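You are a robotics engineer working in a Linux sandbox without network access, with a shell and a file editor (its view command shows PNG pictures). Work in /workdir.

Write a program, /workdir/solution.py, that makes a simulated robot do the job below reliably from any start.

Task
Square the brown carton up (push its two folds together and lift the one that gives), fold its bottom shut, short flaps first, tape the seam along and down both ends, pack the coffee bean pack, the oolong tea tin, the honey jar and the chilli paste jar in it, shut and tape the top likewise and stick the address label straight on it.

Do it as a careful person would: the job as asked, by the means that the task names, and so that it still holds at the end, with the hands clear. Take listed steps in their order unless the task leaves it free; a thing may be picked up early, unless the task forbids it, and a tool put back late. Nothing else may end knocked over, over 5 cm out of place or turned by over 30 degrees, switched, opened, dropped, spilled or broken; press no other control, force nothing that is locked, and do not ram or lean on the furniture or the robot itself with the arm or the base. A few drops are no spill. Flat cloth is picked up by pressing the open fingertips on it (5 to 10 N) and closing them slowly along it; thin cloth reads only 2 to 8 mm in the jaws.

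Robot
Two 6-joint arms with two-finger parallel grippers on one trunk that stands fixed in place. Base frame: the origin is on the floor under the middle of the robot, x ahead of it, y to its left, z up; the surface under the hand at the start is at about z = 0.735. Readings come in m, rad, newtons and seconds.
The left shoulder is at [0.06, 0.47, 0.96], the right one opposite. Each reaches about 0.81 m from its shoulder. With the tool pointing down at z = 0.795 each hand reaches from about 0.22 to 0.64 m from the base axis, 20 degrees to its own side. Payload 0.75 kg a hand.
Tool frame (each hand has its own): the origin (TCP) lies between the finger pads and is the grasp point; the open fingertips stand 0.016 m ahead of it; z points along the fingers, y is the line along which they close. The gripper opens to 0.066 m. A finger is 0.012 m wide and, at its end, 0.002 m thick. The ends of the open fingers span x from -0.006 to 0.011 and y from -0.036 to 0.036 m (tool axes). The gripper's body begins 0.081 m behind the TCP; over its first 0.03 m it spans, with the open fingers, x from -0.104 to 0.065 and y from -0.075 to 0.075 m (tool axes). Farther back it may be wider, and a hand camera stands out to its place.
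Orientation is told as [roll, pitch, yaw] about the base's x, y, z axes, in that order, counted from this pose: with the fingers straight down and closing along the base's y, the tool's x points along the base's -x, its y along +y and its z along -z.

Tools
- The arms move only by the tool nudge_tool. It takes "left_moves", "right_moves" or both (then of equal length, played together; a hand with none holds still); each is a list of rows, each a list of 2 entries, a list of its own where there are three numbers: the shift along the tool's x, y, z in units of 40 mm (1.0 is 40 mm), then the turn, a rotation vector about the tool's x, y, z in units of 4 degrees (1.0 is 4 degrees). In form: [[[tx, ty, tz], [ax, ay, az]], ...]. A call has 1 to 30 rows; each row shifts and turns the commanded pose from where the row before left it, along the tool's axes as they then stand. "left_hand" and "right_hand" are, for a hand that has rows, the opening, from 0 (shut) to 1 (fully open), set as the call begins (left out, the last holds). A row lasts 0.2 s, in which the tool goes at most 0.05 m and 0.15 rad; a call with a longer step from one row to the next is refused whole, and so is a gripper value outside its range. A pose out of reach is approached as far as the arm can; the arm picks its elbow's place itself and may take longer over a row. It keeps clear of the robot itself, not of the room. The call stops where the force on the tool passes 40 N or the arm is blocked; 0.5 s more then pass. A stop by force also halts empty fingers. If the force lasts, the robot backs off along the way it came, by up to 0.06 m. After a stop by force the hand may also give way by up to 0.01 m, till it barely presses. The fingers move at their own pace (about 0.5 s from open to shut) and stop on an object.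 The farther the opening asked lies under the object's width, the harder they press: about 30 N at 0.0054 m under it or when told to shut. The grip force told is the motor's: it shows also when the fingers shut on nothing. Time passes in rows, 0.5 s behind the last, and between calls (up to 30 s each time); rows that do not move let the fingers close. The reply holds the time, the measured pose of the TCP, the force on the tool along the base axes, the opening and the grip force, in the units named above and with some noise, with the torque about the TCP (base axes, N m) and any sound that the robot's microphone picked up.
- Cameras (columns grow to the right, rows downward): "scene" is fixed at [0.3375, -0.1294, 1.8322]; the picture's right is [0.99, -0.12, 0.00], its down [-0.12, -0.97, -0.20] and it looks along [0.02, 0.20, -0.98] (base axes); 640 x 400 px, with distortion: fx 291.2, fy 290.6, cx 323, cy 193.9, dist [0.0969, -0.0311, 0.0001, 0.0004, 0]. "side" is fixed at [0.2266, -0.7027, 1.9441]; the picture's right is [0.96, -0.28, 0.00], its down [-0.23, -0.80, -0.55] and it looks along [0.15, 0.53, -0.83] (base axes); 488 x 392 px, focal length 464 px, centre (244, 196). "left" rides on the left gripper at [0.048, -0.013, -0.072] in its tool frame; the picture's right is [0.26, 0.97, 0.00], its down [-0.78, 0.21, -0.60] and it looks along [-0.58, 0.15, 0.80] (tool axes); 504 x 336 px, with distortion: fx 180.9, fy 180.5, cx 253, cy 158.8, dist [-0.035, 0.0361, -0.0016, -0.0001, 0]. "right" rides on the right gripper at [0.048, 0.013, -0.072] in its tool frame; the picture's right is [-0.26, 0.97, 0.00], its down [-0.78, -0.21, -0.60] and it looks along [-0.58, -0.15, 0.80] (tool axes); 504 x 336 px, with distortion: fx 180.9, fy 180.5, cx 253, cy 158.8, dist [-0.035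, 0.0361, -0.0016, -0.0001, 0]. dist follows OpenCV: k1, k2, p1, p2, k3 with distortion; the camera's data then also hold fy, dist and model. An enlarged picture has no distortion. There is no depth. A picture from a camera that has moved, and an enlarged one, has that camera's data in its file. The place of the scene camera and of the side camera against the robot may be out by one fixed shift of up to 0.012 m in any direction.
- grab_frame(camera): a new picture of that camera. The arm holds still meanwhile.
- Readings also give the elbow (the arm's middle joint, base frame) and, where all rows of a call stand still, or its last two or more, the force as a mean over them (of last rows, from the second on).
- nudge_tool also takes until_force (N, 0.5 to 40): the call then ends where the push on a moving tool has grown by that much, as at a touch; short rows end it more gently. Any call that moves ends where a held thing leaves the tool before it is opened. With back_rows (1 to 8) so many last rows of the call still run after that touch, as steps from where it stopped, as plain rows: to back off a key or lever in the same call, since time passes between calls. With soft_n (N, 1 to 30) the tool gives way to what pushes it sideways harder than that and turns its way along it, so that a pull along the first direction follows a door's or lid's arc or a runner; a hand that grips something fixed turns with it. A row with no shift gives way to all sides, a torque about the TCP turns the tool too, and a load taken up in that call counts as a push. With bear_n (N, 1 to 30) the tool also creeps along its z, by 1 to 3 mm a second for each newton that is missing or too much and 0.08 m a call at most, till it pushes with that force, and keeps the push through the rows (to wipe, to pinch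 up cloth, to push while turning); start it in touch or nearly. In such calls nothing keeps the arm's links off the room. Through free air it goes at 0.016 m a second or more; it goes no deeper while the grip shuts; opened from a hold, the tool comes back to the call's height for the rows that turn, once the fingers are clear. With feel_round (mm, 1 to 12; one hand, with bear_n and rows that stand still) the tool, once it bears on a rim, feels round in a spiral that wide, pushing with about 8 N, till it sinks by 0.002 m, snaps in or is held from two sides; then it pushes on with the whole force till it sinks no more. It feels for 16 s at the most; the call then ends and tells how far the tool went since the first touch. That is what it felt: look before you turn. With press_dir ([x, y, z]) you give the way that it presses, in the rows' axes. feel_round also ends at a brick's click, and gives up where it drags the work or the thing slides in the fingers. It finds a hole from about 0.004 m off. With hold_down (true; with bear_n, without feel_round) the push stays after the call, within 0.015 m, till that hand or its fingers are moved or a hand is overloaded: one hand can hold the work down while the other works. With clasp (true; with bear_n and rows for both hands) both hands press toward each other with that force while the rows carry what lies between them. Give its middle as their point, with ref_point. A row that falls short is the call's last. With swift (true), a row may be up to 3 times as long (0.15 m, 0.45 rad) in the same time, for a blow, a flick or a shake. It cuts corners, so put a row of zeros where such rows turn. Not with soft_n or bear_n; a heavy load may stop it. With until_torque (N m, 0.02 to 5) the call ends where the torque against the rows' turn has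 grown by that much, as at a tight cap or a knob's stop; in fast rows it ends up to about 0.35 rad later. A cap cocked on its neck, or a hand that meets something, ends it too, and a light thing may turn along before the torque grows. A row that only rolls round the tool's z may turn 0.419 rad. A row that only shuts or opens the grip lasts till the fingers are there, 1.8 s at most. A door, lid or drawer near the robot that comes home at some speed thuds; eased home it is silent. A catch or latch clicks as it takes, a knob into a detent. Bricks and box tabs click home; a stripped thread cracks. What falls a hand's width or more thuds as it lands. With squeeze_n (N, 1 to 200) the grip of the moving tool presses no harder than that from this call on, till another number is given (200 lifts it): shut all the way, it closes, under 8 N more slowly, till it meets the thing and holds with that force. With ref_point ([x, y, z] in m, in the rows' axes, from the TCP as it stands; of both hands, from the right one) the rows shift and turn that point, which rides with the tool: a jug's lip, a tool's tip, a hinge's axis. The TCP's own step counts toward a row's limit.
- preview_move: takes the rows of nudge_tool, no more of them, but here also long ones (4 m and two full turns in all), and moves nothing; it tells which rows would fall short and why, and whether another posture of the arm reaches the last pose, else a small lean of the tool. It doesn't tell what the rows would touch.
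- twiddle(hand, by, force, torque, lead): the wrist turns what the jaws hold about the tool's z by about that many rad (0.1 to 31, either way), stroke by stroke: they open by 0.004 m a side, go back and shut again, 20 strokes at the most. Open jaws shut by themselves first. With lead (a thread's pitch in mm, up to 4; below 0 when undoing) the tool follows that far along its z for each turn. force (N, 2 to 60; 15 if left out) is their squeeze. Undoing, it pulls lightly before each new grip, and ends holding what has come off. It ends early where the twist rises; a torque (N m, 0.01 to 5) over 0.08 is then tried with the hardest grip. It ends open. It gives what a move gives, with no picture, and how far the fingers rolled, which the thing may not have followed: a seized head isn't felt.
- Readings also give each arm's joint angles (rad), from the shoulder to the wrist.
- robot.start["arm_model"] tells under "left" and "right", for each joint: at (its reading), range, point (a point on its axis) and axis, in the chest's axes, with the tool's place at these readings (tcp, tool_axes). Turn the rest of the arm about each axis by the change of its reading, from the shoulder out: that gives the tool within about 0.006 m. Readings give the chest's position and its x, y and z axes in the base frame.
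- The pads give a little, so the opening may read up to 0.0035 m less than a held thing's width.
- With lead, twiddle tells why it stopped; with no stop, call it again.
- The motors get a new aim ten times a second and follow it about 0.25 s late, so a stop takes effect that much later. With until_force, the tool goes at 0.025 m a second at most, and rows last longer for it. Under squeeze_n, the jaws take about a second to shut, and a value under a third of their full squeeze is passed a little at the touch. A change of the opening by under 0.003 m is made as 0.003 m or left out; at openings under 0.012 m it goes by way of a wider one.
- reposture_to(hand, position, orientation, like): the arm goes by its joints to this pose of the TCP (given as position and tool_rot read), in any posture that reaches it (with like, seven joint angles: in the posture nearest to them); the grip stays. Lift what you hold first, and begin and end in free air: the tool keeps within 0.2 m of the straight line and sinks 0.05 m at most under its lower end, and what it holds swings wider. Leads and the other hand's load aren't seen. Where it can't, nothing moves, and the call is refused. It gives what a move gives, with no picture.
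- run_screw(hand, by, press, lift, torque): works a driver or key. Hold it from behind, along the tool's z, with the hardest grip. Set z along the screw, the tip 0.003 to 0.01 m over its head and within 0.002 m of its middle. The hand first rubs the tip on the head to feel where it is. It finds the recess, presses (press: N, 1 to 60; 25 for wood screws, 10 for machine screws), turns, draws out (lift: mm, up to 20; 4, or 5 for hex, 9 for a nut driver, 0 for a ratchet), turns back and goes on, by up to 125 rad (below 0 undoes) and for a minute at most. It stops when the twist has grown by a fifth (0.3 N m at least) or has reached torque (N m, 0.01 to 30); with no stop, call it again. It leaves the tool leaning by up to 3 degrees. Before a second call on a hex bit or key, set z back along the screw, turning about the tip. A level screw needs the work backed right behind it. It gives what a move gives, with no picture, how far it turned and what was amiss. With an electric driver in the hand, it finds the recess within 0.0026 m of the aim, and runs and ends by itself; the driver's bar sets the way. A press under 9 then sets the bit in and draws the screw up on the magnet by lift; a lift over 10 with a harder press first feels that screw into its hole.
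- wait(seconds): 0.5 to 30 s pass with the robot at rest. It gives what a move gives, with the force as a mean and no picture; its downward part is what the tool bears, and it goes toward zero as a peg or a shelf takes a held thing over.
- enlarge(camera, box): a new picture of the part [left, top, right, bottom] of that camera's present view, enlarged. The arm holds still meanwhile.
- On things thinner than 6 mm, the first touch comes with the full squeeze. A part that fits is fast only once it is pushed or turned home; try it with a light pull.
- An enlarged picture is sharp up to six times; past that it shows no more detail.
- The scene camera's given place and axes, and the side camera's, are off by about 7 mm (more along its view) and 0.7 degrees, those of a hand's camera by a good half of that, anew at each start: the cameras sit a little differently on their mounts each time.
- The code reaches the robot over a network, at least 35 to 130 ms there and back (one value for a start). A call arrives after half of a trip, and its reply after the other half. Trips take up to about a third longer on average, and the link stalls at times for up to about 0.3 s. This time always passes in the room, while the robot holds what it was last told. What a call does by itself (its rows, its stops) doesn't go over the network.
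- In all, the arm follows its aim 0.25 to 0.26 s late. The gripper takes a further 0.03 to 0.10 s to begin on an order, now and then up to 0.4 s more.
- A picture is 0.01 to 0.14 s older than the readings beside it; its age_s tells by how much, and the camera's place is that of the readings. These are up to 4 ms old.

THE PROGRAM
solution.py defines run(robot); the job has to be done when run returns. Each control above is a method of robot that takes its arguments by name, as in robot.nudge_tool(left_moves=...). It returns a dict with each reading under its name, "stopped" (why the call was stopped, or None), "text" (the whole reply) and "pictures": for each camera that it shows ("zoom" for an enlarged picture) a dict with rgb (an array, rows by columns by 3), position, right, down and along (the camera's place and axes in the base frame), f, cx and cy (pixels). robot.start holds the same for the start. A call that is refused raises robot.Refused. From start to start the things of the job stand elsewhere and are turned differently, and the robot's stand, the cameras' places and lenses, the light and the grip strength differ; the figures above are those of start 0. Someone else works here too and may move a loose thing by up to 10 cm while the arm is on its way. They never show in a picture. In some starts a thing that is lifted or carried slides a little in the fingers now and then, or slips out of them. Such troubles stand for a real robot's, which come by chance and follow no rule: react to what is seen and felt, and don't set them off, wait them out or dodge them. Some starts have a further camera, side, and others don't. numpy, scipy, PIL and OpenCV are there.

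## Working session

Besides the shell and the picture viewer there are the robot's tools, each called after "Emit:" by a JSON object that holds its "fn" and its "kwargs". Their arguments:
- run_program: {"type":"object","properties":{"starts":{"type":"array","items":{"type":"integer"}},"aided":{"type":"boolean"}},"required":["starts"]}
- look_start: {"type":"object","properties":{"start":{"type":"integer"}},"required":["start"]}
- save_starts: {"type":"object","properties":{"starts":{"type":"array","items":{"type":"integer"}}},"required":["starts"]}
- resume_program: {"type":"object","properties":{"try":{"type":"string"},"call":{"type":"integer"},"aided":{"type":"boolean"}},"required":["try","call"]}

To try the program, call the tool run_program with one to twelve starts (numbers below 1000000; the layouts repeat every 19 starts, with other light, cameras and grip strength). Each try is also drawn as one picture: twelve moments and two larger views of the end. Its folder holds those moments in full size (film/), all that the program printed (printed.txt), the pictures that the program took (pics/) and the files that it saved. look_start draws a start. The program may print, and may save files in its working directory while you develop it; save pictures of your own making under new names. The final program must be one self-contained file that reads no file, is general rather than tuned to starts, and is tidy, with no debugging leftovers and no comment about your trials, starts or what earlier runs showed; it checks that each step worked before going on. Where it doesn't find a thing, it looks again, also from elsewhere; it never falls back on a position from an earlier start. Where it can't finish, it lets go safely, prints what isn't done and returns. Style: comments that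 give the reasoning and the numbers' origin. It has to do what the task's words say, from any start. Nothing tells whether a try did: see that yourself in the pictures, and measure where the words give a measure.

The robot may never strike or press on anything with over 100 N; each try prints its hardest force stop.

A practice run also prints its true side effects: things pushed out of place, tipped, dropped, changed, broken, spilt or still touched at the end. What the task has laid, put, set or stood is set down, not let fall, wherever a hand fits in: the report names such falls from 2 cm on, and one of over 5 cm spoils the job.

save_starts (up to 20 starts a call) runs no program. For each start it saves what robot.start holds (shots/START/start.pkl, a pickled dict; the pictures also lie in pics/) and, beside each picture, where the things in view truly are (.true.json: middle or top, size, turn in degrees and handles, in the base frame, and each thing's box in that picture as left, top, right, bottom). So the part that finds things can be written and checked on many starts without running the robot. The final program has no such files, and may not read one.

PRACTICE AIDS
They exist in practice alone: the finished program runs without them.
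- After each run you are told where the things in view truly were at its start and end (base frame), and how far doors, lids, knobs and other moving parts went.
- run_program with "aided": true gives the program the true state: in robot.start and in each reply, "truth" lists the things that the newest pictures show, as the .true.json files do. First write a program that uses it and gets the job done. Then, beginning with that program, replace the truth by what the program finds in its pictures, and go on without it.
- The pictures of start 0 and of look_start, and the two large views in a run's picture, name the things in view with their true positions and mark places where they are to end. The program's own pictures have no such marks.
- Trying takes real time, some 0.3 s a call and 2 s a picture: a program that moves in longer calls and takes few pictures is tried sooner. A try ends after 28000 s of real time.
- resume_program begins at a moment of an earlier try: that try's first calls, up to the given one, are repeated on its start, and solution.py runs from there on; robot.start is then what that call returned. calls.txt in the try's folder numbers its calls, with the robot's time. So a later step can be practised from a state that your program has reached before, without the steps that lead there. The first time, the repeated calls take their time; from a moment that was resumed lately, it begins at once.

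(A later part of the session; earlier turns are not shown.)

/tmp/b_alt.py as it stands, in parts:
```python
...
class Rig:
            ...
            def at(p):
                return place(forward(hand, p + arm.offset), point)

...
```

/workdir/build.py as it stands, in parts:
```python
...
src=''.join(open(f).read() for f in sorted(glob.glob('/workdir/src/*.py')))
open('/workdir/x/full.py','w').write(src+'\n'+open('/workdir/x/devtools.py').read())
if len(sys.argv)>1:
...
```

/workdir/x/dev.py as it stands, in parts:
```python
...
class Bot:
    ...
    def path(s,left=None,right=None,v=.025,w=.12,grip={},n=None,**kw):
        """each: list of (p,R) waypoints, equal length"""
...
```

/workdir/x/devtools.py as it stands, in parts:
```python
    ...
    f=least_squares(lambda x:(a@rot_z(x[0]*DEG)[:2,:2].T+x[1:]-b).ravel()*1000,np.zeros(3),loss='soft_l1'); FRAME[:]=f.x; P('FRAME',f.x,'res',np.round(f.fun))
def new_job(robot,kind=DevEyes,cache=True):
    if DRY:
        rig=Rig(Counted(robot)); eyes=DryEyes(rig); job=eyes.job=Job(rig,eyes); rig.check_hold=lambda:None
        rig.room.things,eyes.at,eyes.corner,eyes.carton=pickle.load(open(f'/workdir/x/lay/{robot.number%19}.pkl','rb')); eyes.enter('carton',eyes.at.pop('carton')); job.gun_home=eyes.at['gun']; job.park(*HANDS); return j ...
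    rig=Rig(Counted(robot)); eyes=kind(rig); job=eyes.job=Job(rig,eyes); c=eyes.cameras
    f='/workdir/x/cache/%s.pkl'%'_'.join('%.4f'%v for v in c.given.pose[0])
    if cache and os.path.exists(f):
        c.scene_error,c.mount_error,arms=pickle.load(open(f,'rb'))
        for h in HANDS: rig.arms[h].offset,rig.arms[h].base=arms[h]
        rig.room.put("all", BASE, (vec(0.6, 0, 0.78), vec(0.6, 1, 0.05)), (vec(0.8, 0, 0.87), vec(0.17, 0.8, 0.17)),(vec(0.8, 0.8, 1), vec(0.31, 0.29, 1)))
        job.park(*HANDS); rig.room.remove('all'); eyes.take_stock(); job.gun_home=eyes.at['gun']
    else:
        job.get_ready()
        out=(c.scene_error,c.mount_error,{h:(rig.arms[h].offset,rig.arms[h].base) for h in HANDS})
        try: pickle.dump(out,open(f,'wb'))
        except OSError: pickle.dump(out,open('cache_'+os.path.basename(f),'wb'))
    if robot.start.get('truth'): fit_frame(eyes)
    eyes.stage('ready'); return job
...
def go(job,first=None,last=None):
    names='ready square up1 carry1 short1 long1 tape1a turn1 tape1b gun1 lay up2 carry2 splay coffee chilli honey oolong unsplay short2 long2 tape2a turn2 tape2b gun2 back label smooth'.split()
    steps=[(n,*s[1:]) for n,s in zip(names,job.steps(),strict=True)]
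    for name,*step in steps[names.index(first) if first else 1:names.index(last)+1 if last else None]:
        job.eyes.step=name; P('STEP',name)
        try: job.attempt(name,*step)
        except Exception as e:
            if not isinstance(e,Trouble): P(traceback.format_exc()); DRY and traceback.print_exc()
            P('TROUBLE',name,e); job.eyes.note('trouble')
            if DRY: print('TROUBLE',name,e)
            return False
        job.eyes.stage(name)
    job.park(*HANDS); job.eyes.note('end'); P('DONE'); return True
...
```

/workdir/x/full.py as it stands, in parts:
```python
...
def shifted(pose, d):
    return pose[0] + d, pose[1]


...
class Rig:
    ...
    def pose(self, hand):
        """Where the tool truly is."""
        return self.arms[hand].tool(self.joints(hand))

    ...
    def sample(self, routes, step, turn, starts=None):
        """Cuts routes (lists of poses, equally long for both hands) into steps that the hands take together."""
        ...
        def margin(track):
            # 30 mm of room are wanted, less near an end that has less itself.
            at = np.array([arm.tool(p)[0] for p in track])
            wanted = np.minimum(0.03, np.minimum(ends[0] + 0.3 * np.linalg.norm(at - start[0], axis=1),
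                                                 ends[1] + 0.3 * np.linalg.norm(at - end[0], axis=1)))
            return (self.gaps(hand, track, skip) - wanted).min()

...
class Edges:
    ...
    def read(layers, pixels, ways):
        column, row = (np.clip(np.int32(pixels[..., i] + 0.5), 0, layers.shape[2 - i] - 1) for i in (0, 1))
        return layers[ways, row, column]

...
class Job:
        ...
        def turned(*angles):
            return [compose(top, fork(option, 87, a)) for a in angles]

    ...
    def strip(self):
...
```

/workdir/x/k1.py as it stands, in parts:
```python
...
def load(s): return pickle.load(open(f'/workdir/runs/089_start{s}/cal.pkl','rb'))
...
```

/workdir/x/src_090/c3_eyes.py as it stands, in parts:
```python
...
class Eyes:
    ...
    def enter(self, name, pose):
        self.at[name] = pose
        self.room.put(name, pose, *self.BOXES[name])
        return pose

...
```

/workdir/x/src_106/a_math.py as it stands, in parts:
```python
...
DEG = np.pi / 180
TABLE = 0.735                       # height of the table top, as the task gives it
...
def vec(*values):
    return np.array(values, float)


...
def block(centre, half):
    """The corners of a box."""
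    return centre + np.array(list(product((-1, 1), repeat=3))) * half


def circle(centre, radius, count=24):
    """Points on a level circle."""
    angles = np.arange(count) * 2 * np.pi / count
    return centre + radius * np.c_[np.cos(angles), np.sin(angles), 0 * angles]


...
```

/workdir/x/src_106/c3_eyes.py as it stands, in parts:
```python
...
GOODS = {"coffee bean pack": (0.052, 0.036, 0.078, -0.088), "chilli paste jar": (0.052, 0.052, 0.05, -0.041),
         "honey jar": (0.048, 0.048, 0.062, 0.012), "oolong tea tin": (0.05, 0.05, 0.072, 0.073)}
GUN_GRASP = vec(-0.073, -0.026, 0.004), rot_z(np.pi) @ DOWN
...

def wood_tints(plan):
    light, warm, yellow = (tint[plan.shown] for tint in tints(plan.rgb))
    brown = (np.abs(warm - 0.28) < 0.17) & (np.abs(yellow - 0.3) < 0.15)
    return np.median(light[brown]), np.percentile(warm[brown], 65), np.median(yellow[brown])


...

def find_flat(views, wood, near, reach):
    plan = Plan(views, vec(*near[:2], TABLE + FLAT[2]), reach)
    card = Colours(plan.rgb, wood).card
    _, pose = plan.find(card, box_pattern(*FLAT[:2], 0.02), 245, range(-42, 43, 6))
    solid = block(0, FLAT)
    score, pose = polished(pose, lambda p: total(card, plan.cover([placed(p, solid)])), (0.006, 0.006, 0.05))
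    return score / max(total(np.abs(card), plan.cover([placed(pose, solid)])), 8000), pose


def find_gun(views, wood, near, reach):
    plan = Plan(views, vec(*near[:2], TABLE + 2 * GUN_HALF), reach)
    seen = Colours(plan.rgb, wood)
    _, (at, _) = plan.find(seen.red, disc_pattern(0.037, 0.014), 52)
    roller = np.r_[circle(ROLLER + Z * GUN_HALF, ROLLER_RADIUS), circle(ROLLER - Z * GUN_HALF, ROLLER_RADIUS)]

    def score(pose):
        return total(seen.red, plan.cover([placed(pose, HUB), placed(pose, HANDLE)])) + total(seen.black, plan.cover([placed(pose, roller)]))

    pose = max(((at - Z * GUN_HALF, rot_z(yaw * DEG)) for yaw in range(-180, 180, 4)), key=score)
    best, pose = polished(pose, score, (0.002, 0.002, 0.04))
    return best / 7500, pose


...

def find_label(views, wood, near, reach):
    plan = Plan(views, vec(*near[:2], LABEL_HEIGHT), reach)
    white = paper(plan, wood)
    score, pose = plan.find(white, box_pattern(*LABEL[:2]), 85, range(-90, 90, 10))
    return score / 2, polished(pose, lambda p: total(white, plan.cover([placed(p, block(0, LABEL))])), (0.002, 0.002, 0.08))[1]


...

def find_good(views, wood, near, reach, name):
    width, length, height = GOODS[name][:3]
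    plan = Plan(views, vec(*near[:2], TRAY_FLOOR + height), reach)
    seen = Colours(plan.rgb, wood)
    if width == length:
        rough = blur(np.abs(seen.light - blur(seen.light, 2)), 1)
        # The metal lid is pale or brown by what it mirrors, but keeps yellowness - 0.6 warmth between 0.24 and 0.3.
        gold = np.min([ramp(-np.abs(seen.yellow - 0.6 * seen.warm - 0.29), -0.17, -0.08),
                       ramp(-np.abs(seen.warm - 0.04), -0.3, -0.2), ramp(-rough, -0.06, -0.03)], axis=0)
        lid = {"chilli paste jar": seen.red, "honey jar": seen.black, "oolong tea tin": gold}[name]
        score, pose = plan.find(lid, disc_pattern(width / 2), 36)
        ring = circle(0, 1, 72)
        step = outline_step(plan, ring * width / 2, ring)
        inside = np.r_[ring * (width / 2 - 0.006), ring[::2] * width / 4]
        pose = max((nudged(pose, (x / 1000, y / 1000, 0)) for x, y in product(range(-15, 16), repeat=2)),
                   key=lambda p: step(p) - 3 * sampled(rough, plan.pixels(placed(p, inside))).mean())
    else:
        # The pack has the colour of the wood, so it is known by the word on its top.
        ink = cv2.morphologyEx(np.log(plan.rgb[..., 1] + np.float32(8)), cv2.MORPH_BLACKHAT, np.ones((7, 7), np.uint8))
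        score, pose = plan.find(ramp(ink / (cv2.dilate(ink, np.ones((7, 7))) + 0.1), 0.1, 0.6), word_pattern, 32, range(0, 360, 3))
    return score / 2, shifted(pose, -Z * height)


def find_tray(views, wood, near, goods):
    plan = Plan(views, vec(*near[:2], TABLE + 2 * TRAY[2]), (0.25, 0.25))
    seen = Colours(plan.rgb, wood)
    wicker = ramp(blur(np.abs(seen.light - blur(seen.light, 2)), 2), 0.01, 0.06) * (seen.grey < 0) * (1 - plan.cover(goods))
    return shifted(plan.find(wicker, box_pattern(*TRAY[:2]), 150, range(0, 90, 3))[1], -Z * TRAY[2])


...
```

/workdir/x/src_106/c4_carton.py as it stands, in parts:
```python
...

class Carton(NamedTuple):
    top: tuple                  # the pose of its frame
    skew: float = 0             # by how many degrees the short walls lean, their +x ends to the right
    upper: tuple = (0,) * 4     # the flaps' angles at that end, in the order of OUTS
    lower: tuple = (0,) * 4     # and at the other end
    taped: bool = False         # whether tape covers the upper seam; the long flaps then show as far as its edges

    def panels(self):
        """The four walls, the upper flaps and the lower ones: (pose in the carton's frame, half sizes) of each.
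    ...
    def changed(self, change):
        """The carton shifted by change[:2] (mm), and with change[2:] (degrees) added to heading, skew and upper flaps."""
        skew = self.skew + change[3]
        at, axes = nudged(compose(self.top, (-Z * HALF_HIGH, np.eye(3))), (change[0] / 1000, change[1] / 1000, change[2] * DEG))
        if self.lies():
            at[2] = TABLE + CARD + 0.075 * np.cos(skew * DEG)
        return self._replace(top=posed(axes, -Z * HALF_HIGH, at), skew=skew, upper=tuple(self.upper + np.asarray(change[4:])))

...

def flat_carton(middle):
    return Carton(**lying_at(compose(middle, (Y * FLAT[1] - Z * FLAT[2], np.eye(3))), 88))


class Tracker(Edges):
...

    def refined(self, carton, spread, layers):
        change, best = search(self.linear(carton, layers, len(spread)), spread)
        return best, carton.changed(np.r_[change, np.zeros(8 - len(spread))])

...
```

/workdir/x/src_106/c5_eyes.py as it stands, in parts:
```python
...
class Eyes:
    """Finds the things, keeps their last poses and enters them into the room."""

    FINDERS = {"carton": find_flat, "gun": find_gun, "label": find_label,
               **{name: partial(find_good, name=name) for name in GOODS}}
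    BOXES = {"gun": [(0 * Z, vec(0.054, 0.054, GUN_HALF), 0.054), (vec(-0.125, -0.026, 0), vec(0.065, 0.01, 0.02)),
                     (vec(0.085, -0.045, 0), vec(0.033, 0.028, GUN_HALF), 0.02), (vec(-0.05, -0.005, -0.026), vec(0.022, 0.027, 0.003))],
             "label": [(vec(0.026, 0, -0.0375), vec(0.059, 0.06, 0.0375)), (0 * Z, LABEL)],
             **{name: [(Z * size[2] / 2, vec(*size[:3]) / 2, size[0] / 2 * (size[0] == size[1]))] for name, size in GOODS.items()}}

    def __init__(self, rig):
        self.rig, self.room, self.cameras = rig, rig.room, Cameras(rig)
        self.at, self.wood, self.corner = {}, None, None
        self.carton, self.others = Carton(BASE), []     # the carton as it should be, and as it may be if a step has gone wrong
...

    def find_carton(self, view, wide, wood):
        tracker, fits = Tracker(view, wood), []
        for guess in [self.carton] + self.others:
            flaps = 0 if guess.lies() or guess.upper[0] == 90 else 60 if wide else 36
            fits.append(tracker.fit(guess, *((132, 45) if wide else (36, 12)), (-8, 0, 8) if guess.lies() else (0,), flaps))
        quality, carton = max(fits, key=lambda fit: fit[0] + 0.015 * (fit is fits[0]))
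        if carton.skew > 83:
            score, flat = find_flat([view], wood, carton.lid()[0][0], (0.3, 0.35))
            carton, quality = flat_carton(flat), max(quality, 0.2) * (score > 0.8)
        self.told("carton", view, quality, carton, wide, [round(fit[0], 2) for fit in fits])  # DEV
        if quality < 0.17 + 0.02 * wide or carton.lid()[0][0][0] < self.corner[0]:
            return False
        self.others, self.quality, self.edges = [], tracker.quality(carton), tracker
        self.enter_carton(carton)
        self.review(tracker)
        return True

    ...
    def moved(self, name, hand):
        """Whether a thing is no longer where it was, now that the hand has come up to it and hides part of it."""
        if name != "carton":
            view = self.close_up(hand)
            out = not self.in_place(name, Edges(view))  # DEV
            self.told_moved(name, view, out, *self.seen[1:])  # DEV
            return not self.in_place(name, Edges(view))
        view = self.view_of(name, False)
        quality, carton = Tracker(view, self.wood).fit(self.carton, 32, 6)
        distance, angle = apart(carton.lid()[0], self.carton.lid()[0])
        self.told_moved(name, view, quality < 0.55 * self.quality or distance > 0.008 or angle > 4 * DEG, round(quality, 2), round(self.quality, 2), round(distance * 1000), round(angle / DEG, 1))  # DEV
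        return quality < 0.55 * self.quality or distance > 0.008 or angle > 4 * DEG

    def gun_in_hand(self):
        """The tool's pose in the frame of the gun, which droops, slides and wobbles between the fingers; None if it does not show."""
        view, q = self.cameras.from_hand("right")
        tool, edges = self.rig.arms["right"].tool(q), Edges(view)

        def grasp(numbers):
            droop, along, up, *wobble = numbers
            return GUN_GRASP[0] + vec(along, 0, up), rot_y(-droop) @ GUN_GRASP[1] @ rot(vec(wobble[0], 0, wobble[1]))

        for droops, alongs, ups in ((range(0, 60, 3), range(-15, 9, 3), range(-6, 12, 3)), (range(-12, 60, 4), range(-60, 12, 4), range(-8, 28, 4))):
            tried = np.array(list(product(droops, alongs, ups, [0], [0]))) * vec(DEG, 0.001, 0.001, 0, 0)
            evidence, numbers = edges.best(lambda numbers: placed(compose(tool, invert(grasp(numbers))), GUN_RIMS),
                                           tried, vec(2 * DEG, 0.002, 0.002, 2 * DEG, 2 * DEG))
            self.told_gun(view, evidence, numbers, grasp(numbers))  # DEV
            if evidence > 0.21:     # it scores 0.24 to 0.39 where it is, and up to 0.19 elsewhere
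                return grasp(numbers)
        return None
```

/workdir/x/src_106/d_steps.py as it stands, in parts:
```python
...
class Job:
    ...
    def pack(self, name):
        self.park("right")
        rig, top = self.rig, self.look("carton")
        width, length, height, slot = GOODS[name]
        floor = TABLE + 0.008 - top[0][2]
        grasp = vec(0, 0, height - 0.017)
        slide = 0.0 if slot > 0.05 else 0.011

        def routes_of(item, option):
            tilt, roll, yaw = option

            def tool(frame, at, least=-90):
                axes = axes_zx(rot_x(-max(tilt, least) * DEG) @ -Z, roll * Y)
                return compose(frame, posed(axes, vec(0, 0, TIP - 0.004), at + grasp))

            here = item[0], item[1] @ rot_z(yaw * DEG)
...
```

View /workdir/v/m.png

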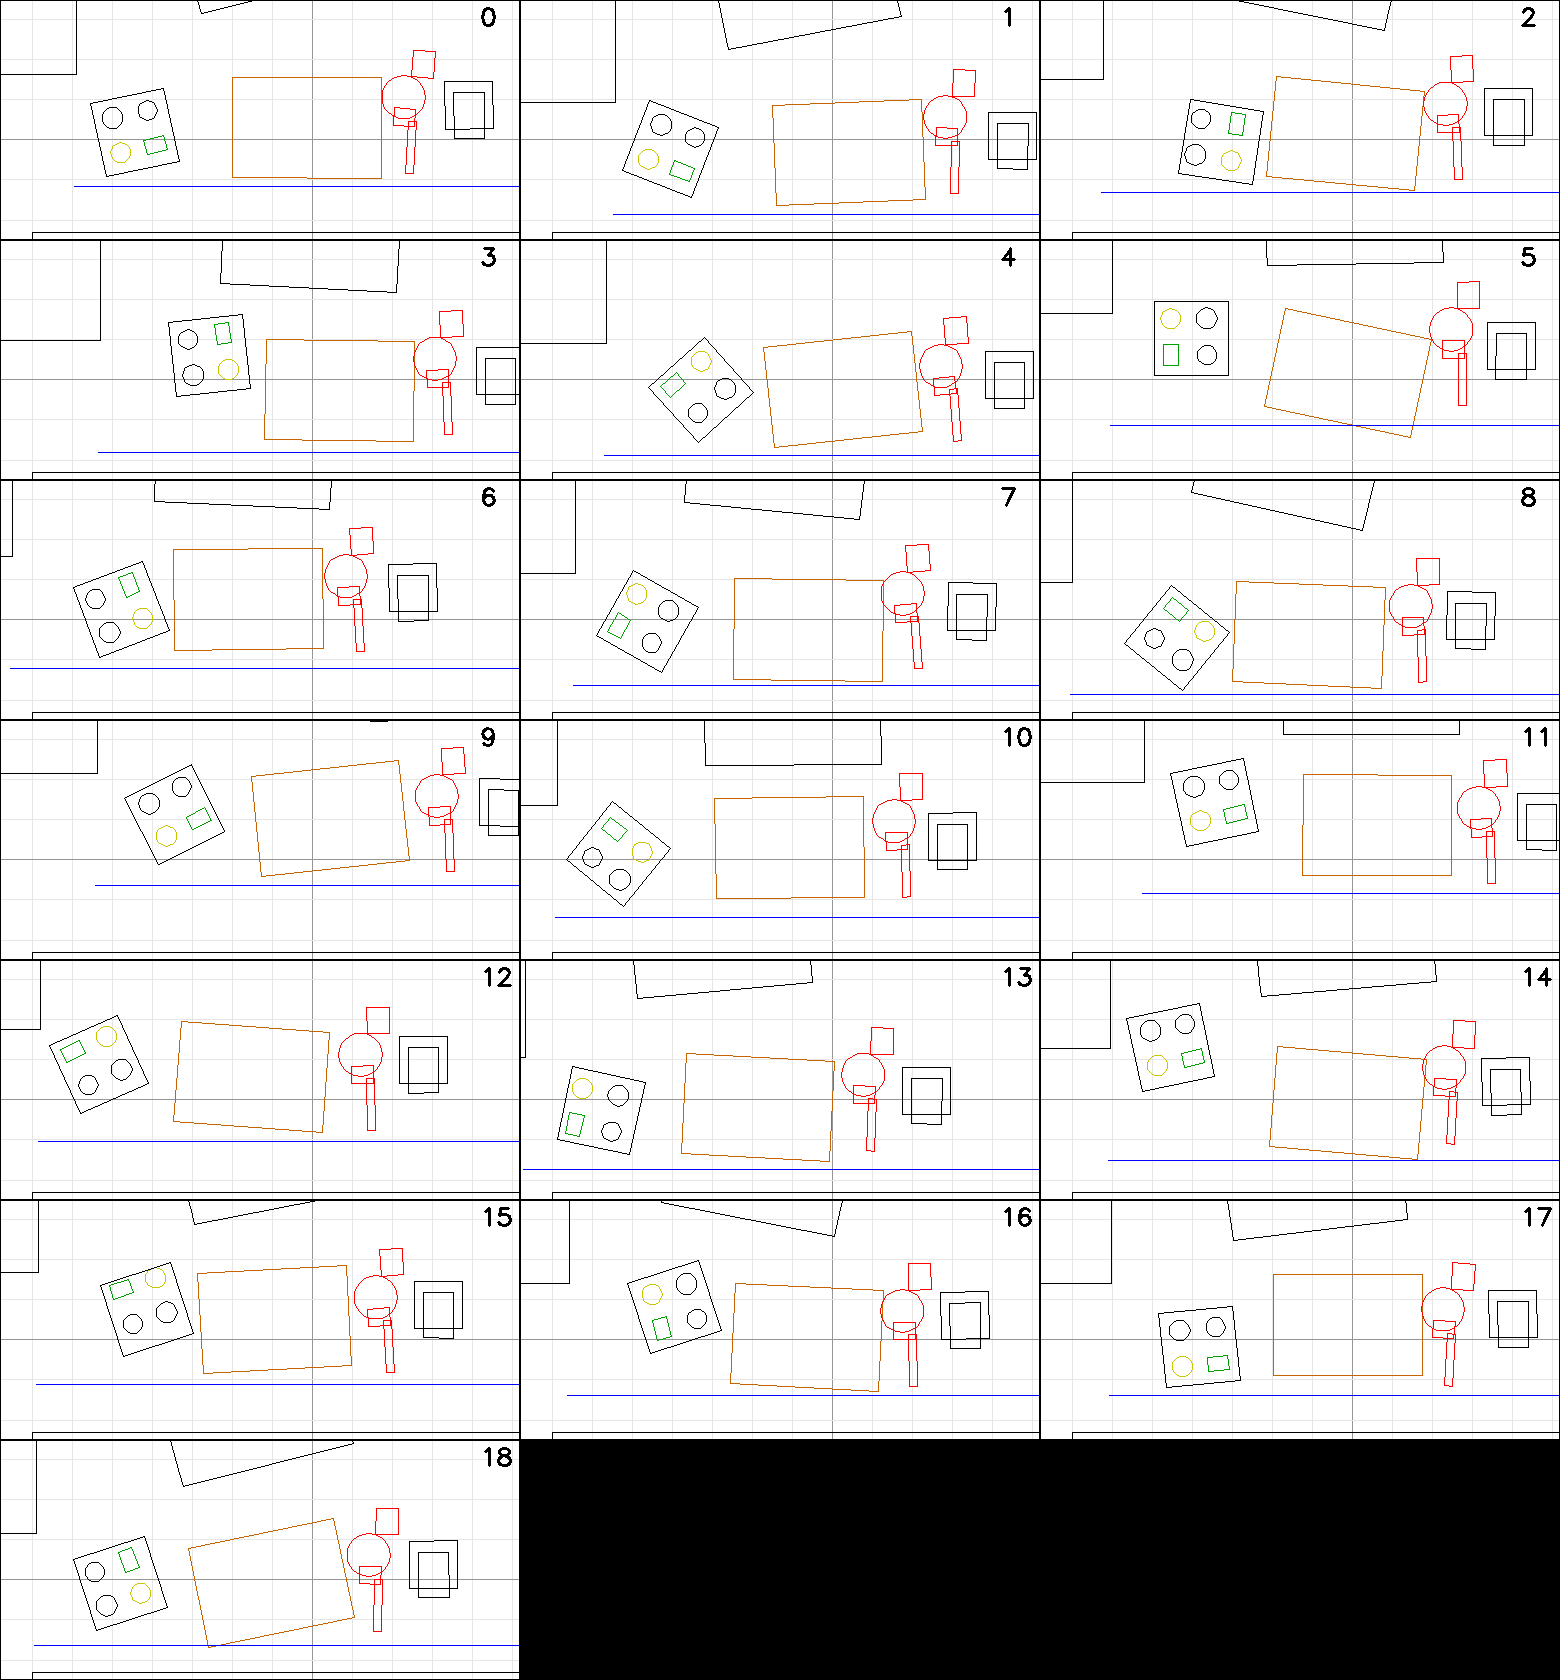

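```bash
cd /workdir; python3 - <<'E'
import sys; sys.path.insert(0,'/workdir/x'); from sub import sub
sub('src/c3_eyes.py','GOODS = {"coffee bean pack"<<>>\n\n\nGUN_GRASP','''GOODS = {"coffee bean pack": (0.052, 0.036, 0.078, -0.088, 0.011), "oolong tea tin": (0.05, 0.05, 0.072, 0.08, -0.008),
         "honey jar": (0.048, 0.048, 0.062, 0.028, -0.011), "chilli paste jar": (0.052, 0.052, 0.05, -0.033, 0)}''')
sub('src/d_steps.py','width, length, height, slot = GOODS[name]','width, length, height, slot, slide = GOODS[name]',
'        slide = 0.0 if slot > 0.05 else 0.011\n','')
sub('x/devtools.py','coffee chilli honey oolong','coffee oolong honey chilli',
"eyes.enter('carton',eyes.at.pop('carton')); job.gun_home",'''mixed(robot.number,rig,eyes); eyes.enter('carton',eyes.at.pop('carton')); job.gun_home''',
'def new_job(','''def mixed(number,rig,eyes):
    "dry layouts >= 19: arrangement number%19 on the stand of layout number//19-1"
    if number<19: return
    d=(pickle.load(open(f'/workdir/x/lay/{(number//19-1)%19}.pkl','rb'))[1]['label'][0]-eyes.at['label'][0])*(X+Y)
    for n in eyes.at: eyes.at[n]=shifted(eyes.at[n],d)
    eyes.corner=eyes.corner+d
    for n,bs in rig.room.things.items():
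        if n not in('table','platform','mast'): rig.room.things[n]=[(shifted(p,d),h,r) for p,h,r in bs]
def new_job(''')
E
python3 build.py e1.py; time NOISE=1 ./dry $(seq 0 18)
```

```text
layout 0 sim 1024 s cpu 10 s pack the honey jar 0.96; pack the chilli paste jar 0.65; tape 0.78
layout 1 sim 1065 s cpu 10 s pack the honey jar 0.96; pack the chilli paste jar 0.65
layout 3 sim 1129 s cpu 15 s move the carton 0.89; lay the carton down 0.63 30; carry the carton 0.67; bend the long flaps 0.96; pack the coffee bean pack 0.99; pack the honey jar 0.96; pack the chilli paste jar 0.65
layout 2 sim 1098 s cpu 25 s squeeze the folds 0.95; open the carton out 0.67; move the carton 0.97; bend the long flaps 0.94; pack the honey jar 0.96; pack the chilli paste jar 0.65; bend the long flaps 0.79
layout 4 sim 1053 s cpu 12 s carry the carton 0.86; pack the coffee bean pack 0.84; pack the honey jar 0.93; pack the chilli paste jar 0.55; fold the near flap 0.84
layout 5 sim 1053 s cpu 10 s take the tape gun 0.88 0; take the tape gun 0.88 0; pack the honey jar 0.96; pack the chilli paste jar 0.69; take the tape gun 0.88 0; take the tape gun 0.88 0
layout 7 sim 1030 s cpu 10 s pack the honey jar 0.96; pack the chilli paste jar 0.69
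layout 6 sim 1105 s cpu 22 s slide the flat carton 0.87; carry the carton 0.49; pack the honey jar 0.96; pack the chilli paste jar 0.69
layout 8 sim 1046 s cpu 13 s squeeze the folds 0.92; take the tape gun 0.89 0; take the tape gun 0.89 0; carry the carton 0.5; pack the honey jar 0.96; pack the chilli paste jar 0.69; take the tape gun 0.89 0; tape 0.91; take the tape gun 0.89 0; lay the label on 0.66
layout 9 sim 1047 s cpu 12 s take the tape gun 0.66 0; take the tape gun 0.66 0; pack the honey jar 0.96; pack the chilli paste jar 0.65; bend the long flaps 0.93; take the tape gun 0.66 0; take the tape gun 0.66 0
layout 10 sim 1017 s cpu 10 s take the tape gun 0.56 0; take the tape gun 0.56 0; pack the honey jar 0.96; pack the chilli paste jar 0.69; take the tape gun 0.56 0; tape 0.71; take the tape gun 0.56 0
layout 11 sim 1086 s cpu 16 s take the tape gun 0.73 0; take the tape gun 0.73 0; pack the coffee bean pack 0.77; pack the honey jar 0.92; pack the chilli paste jar 0.55; take the tape gun 0.73 0; take the tape gun 0.73 0
layout 12 sim 1046 s cpu 11 s pack the honey jar 0.96; pack the chilli paste jar 0.69
layout 14 sim 1021 s cpu 10 s pack the honey jar 0.96; pack the chilli paste jar 0.65
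layout 13 sim 1048 s cpu 13 s fold the near flap 0.67; pack the honey jar 0.96; pack the chilli paste jar 0.69; move the carton 0.85; smooth the label 0.92
layout 15 sim 1035 s cpu 12 s pack the honey jar 0.96; pack the chilli paste jar 0.69
layout 16 sim 1031 s cpu 18 s pack the honey jar 0.96; pack the chilli paste jar 0.65
layout 17 sim 994 s cpu 15 s pack the honey jar 0.96; pack the chilli paste jar 0.65
layout 18 sim 1006 s cpu 12 s pack the honey jar 0.96; pack the chilli paste jar 0.69
real	2m17.297s
user	4m28.517s
sys	0m1.265s
```

```bash
cd /workdir; L=$(python3 -c "
import random; random.seed(1); print(*random.sample(range(19,380),80))"); (NOISE=1 T=3 C=600 ./dry $L > /tmp/mixed.txt 2>&1 &) ; sleep 1; echo started
```

```text
started
```

```bash
mkdir -p /workdir/x/docs; cd /workdir; cat > x/doc.py <<'E'
import re
def doc(path, head, text):
    "puts a docstring under the (one) def/class line that starts with `head`"
    lines=open(path).read().split('\n')
    at=[i for i,l in enumerate(lines) if l.strip().startswith(head)]
    assert len(at)==1,(head,len(at))
    i=at[0]; ind=' '*(len(lines[i])-len(lines[i].lstrip())+4)
    assert not lines[i+1].strip().startswith('"""'),head
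    t=text.strip('\n').split('\n')
    t[0]='"""'+t[0]; t[-1]+='"""'
    lines[i+1:i+1]=[ind+l if l else '' for l in t]
    open(path,'w').write('\n'.join(lines))
def note(path, head, text):
    "puts comment lines over the (one) line that starts with `head`"
    lines=open(path).read().split('\n')
    at=[i for i,l in enumerate(lines) if l.strip().startswith(head)]
    assert len(at)==1,(head,len(at))
    i=at[0]; ind=' '*(len(lines[i])-len(lines[i].lstrip()))
    lines[i:i]=[ind+'# '+l for l in text.strip('\n').split('\n')]
    open(path,'w').write('\n'.join(lines))
E
cat > x/docs/d1.py <<'E'
import sys; sys.path.insert(0,'/workdir/x'); from sub import sub; from doc import doc, note
A='src/a_math.py'
s=open(A).read()
open(A,'w').write('''"""Squares a flat carton up, shuts and tapes its bottom, packs it, shuts and tapes its top and labels it.

The parts, from the ground up:
  geometry, kinematics    poses, and the arms' joint angles for a pose
  Rig                     moves the hands in true coordinates, past friction and sag, and plans ways round the things
  View, Plan, Edges       pictures, and what is measured in them
  Cameras                 calibrates the arms' readings and the cameras against each other, on the table's grain
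  Carton, Tracker, Eyes   the things' shapes, and where they are now
  Job                     the steps (listed in Job.steps): each looks first, is checked after, and is repeated if need be

Lengths are in m and forces in N. The angles of flaps, walls and a step's options are in degrees, all others in rad.
The things' sizes and the card's springiness are measured figures; every place comes from this run's pictures.
"""

'''+s)

C='src/c3_eyes.py'
sub(C,'LONG, WIDE, HALF_HIGH, CARD, FLAP =<<>>GUN_GRASP = ','''# The carton is 0.22 by 0.15 m inside. From its middle to the middle of an end wall and of a side wall, half its
# height, the card's thickness, and a flap's length.
LONG, WIDE, HALF_HIGH, CARD, FLAP = 0.1118, 0.0768, 0.051, 0.0035, 0.076
FLAT = vec(0.1255, 0.186, 0.005)        # half its sizes while it is flat; its folds are at the left and the right
# The gun lies on its side. Its frame is in the middle of the tape roll, with x from the handle toward the roller.
ROLLER, ROLLER_RADIUS = vec(0.1055, -0.0612, 0), 0.012
GUN_HALF, TAPE_HALF = 0.029, 0.024      # half the gun's thickness, and half the tape's width
HUB = circle(Z * GUN_HALF, 0.0365)
HANDLE = block(vec(-0.125, -0.026, 0), vec(0.065, 0.0095, 0.019))
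# Half the label's sizes. It lies on a feeder that is 75 mm high, and its near end stands out over it.
LABEL, LABEL_HEIGHT = vec(0.057, 0.038, 0), TABLE + 0.075
TRAY = vec(0.093, 0.093, 0.007)         # half sizes
TRAY_FLOOR = TABLE + 0.005
# The goods in the task's order: width, length and height; then the place along the carton's seam, and how far beside
# it each is lowered. They stand in one row, which leaves room for the fingers on both sides. The first three come down
# about 12 mm clear of their neighbour and are then slid up to it, so that the last has as much room on either side.
GOODS = {"coffee bean pack": (0.052, 0.036, 0.078, -0.088, 0.011), "oolong tea tin": (0.05, 0.05, 0.072, 0.08, -0.008),
         "honey jar": (0.048, 0.048, 0.062, 0.028, -0.011), "chilli paste jar": (0.052, 0.052, 0.05, -0.033, 0)}
# The tool's pose in the gun's frame: on the handle as near to the roll as the fingers fit, where the weight pulls least.
''')
doc(C,'def wood_tints(','The tints of the table\'s wood, from the brown pixels of a plan; the warmer of them, as card is brown too.')
note(C,'def find_flat(','''Each finder looks in the views within `reach` of the point `near`. It returns a score, about 1 for a perfect fit, and
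the thing's pose. Where a score is divided, that is by the area (square mm) or the contrast that a perfect fit has.''')
sub(C,'''that a perfect fit has.
def find_flat(''','''that a perfect fit has.

def find_flat(''')
doc(C,'def find_flat(','The flat carton: a rectangle of card.')
doc(C,'def find_gun(','The gun: its red hub tells where it is, its red handle and black roller how it is turned.')
doc(C,'def find_label(','The label on its feeder: a white rectangle.')
doc(C,'def find_good(','One of the goods, by its top: the round ones by their lid\'s colour, and then exactly by its rim.')
doc(C,'def find_tray(','The pose of the tray round the goods (their corners): wicker is rougher than wood.')

K='src/c4_carton.py'
doc(K,'class Carton(','The carton\'s state: where it is, how far it is from square and how its flaps stand.')
sub(K,'''how its flaps stand."""
''','''how its flaps stand."""

''')
doc(K,'def flat_carton(','A flat carton lies with its short walls 2 degrees off the table.')
doc(K,'def refined(','(score, carton): the best fit within about `spread` of the numbers of Carton.changed.')

Y='src/c5_eyes.py'
sub(Y,'''    BOXES = {"gun"''','''    # What the hands keep clear of: the gun's roll, handle, nose and bracket; the feeder and the label; each of the goods.
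    BOXES = {"gun"''')
doc(Y,'def find_carton(','''Fits the carton as it should be, which is slightly preferred, and as it may be after a step that went wrong.

A wide search covers the 10 cm by which someone may have moved it, with a margin.''')
sub(Y,'''        for droops, alongs, ups in ((range(0, 60, 3)''','''        # First where it mostly sits (degrees, mm, mm), then as far as it can slide without falling.
        for droops, alongs, ups in ((range(0, 60, 3)''')
sub(Y,'''        return quality < 0.55 * self.quality or distance > 0.008 or angle > 4 * DEG

''','''        # The hands hide up to a third of its edges, and then the fit is good to 5 mm and 2 degrees.
        return quality < 0.55 * self.quality or distance > 0.008 or angle > 4 * DEG

''')
E
python3 x/docs/d1.py && sed -n 1,32p src/c3_eyes.py
```

```text
# -------------------------------------------------------------------- things

# The carton is 0.22 by 0.15 m inside. From its middle to the middle of an end wall and of a side wall, half its
# height, the card's thickness, and a flap's length.
LONG, WIDE, HALF_HIGH, CARD, FLAP = 0.1118, 0.0768, 0.051, 0.0035, 0.076
FLAT = vec(0.1255, 0.186, 0.005)        # half its sizes while it is flat; its folds are at the left and the right
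# The gun lies on its side. Its frame is in the middle of the tape roll, with x from the handle toward the roller.
ROLLER, ROLLER_RADIUS = vec(0.1055, -0.0612, 0), 0.012
GUN_HALF, TAPE_HALF = 0.029, 0.024      # half the gun's thickness, and half the tape's width
HUB = circle(Z * GUN_HALF, 0.0365)
HANDLE = block(vec(-0.125, -0.026, 0), vec(0.065, 0.0095, 0.019))
# Half the label's sizes. It lies on a feeder that is 75 mm high, and its near end stands out over it.
LABEL, LABEL_HEIGHT = vec(0.057, 0.038, 0), TABLE + 0.075
TRAY = vec(0.093, 0.093, 0.007)         # half sizes
TRAY_FLOOR = TABLE + 0.005
# The goods in the task's order: width, length and height; then the place along the carton's seam, and how far beside
# it each is lowered. They stand in one row, which leaves room for the fingers on both sides. The first three come down
# about 12 mm clear of their neighbour and are then slid up to it, so that the last has as much room on either side.
GOODS = {"coffee bean pack": (0.052, 0.036, 0.078, -0.088, 0.011), "oolong tea tin": (0.05, 0.05, 0.072, 0.08, -0.008),
         "honey jar": (0.048, 0.048, 0.062, 0.028, -0.011), "chilli paste jar": (0.052, 0.052, 0.05, -0.033, 0)}
# The tool's pose in the gun's frame: on the handle as near to the roll as the fingers fit, where the weight pulls least.
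GUN_GRASP = vec(-0.073, -0.026, 0.004), rot_z(np.pi) @ DOWN
# The rims that the hand's camera sees of the held gun: the hub's, and the tape roll's upper and lower one.
GUN_RIMS = np.array([[rot_z(angle * DEG) @ vec(radius, 0, z) for angle in np.linspace(*arc, 24)]
                     for radius, z, arc in ((0.0363, 0.025, (110, 280)), (0.0524, 0.024, (110, 280)), (0.0524, -0.024, (165, 205)))])


def outline(name):
    """Lines round a thing's top, in its own frame."""
    if name == "gun":
```

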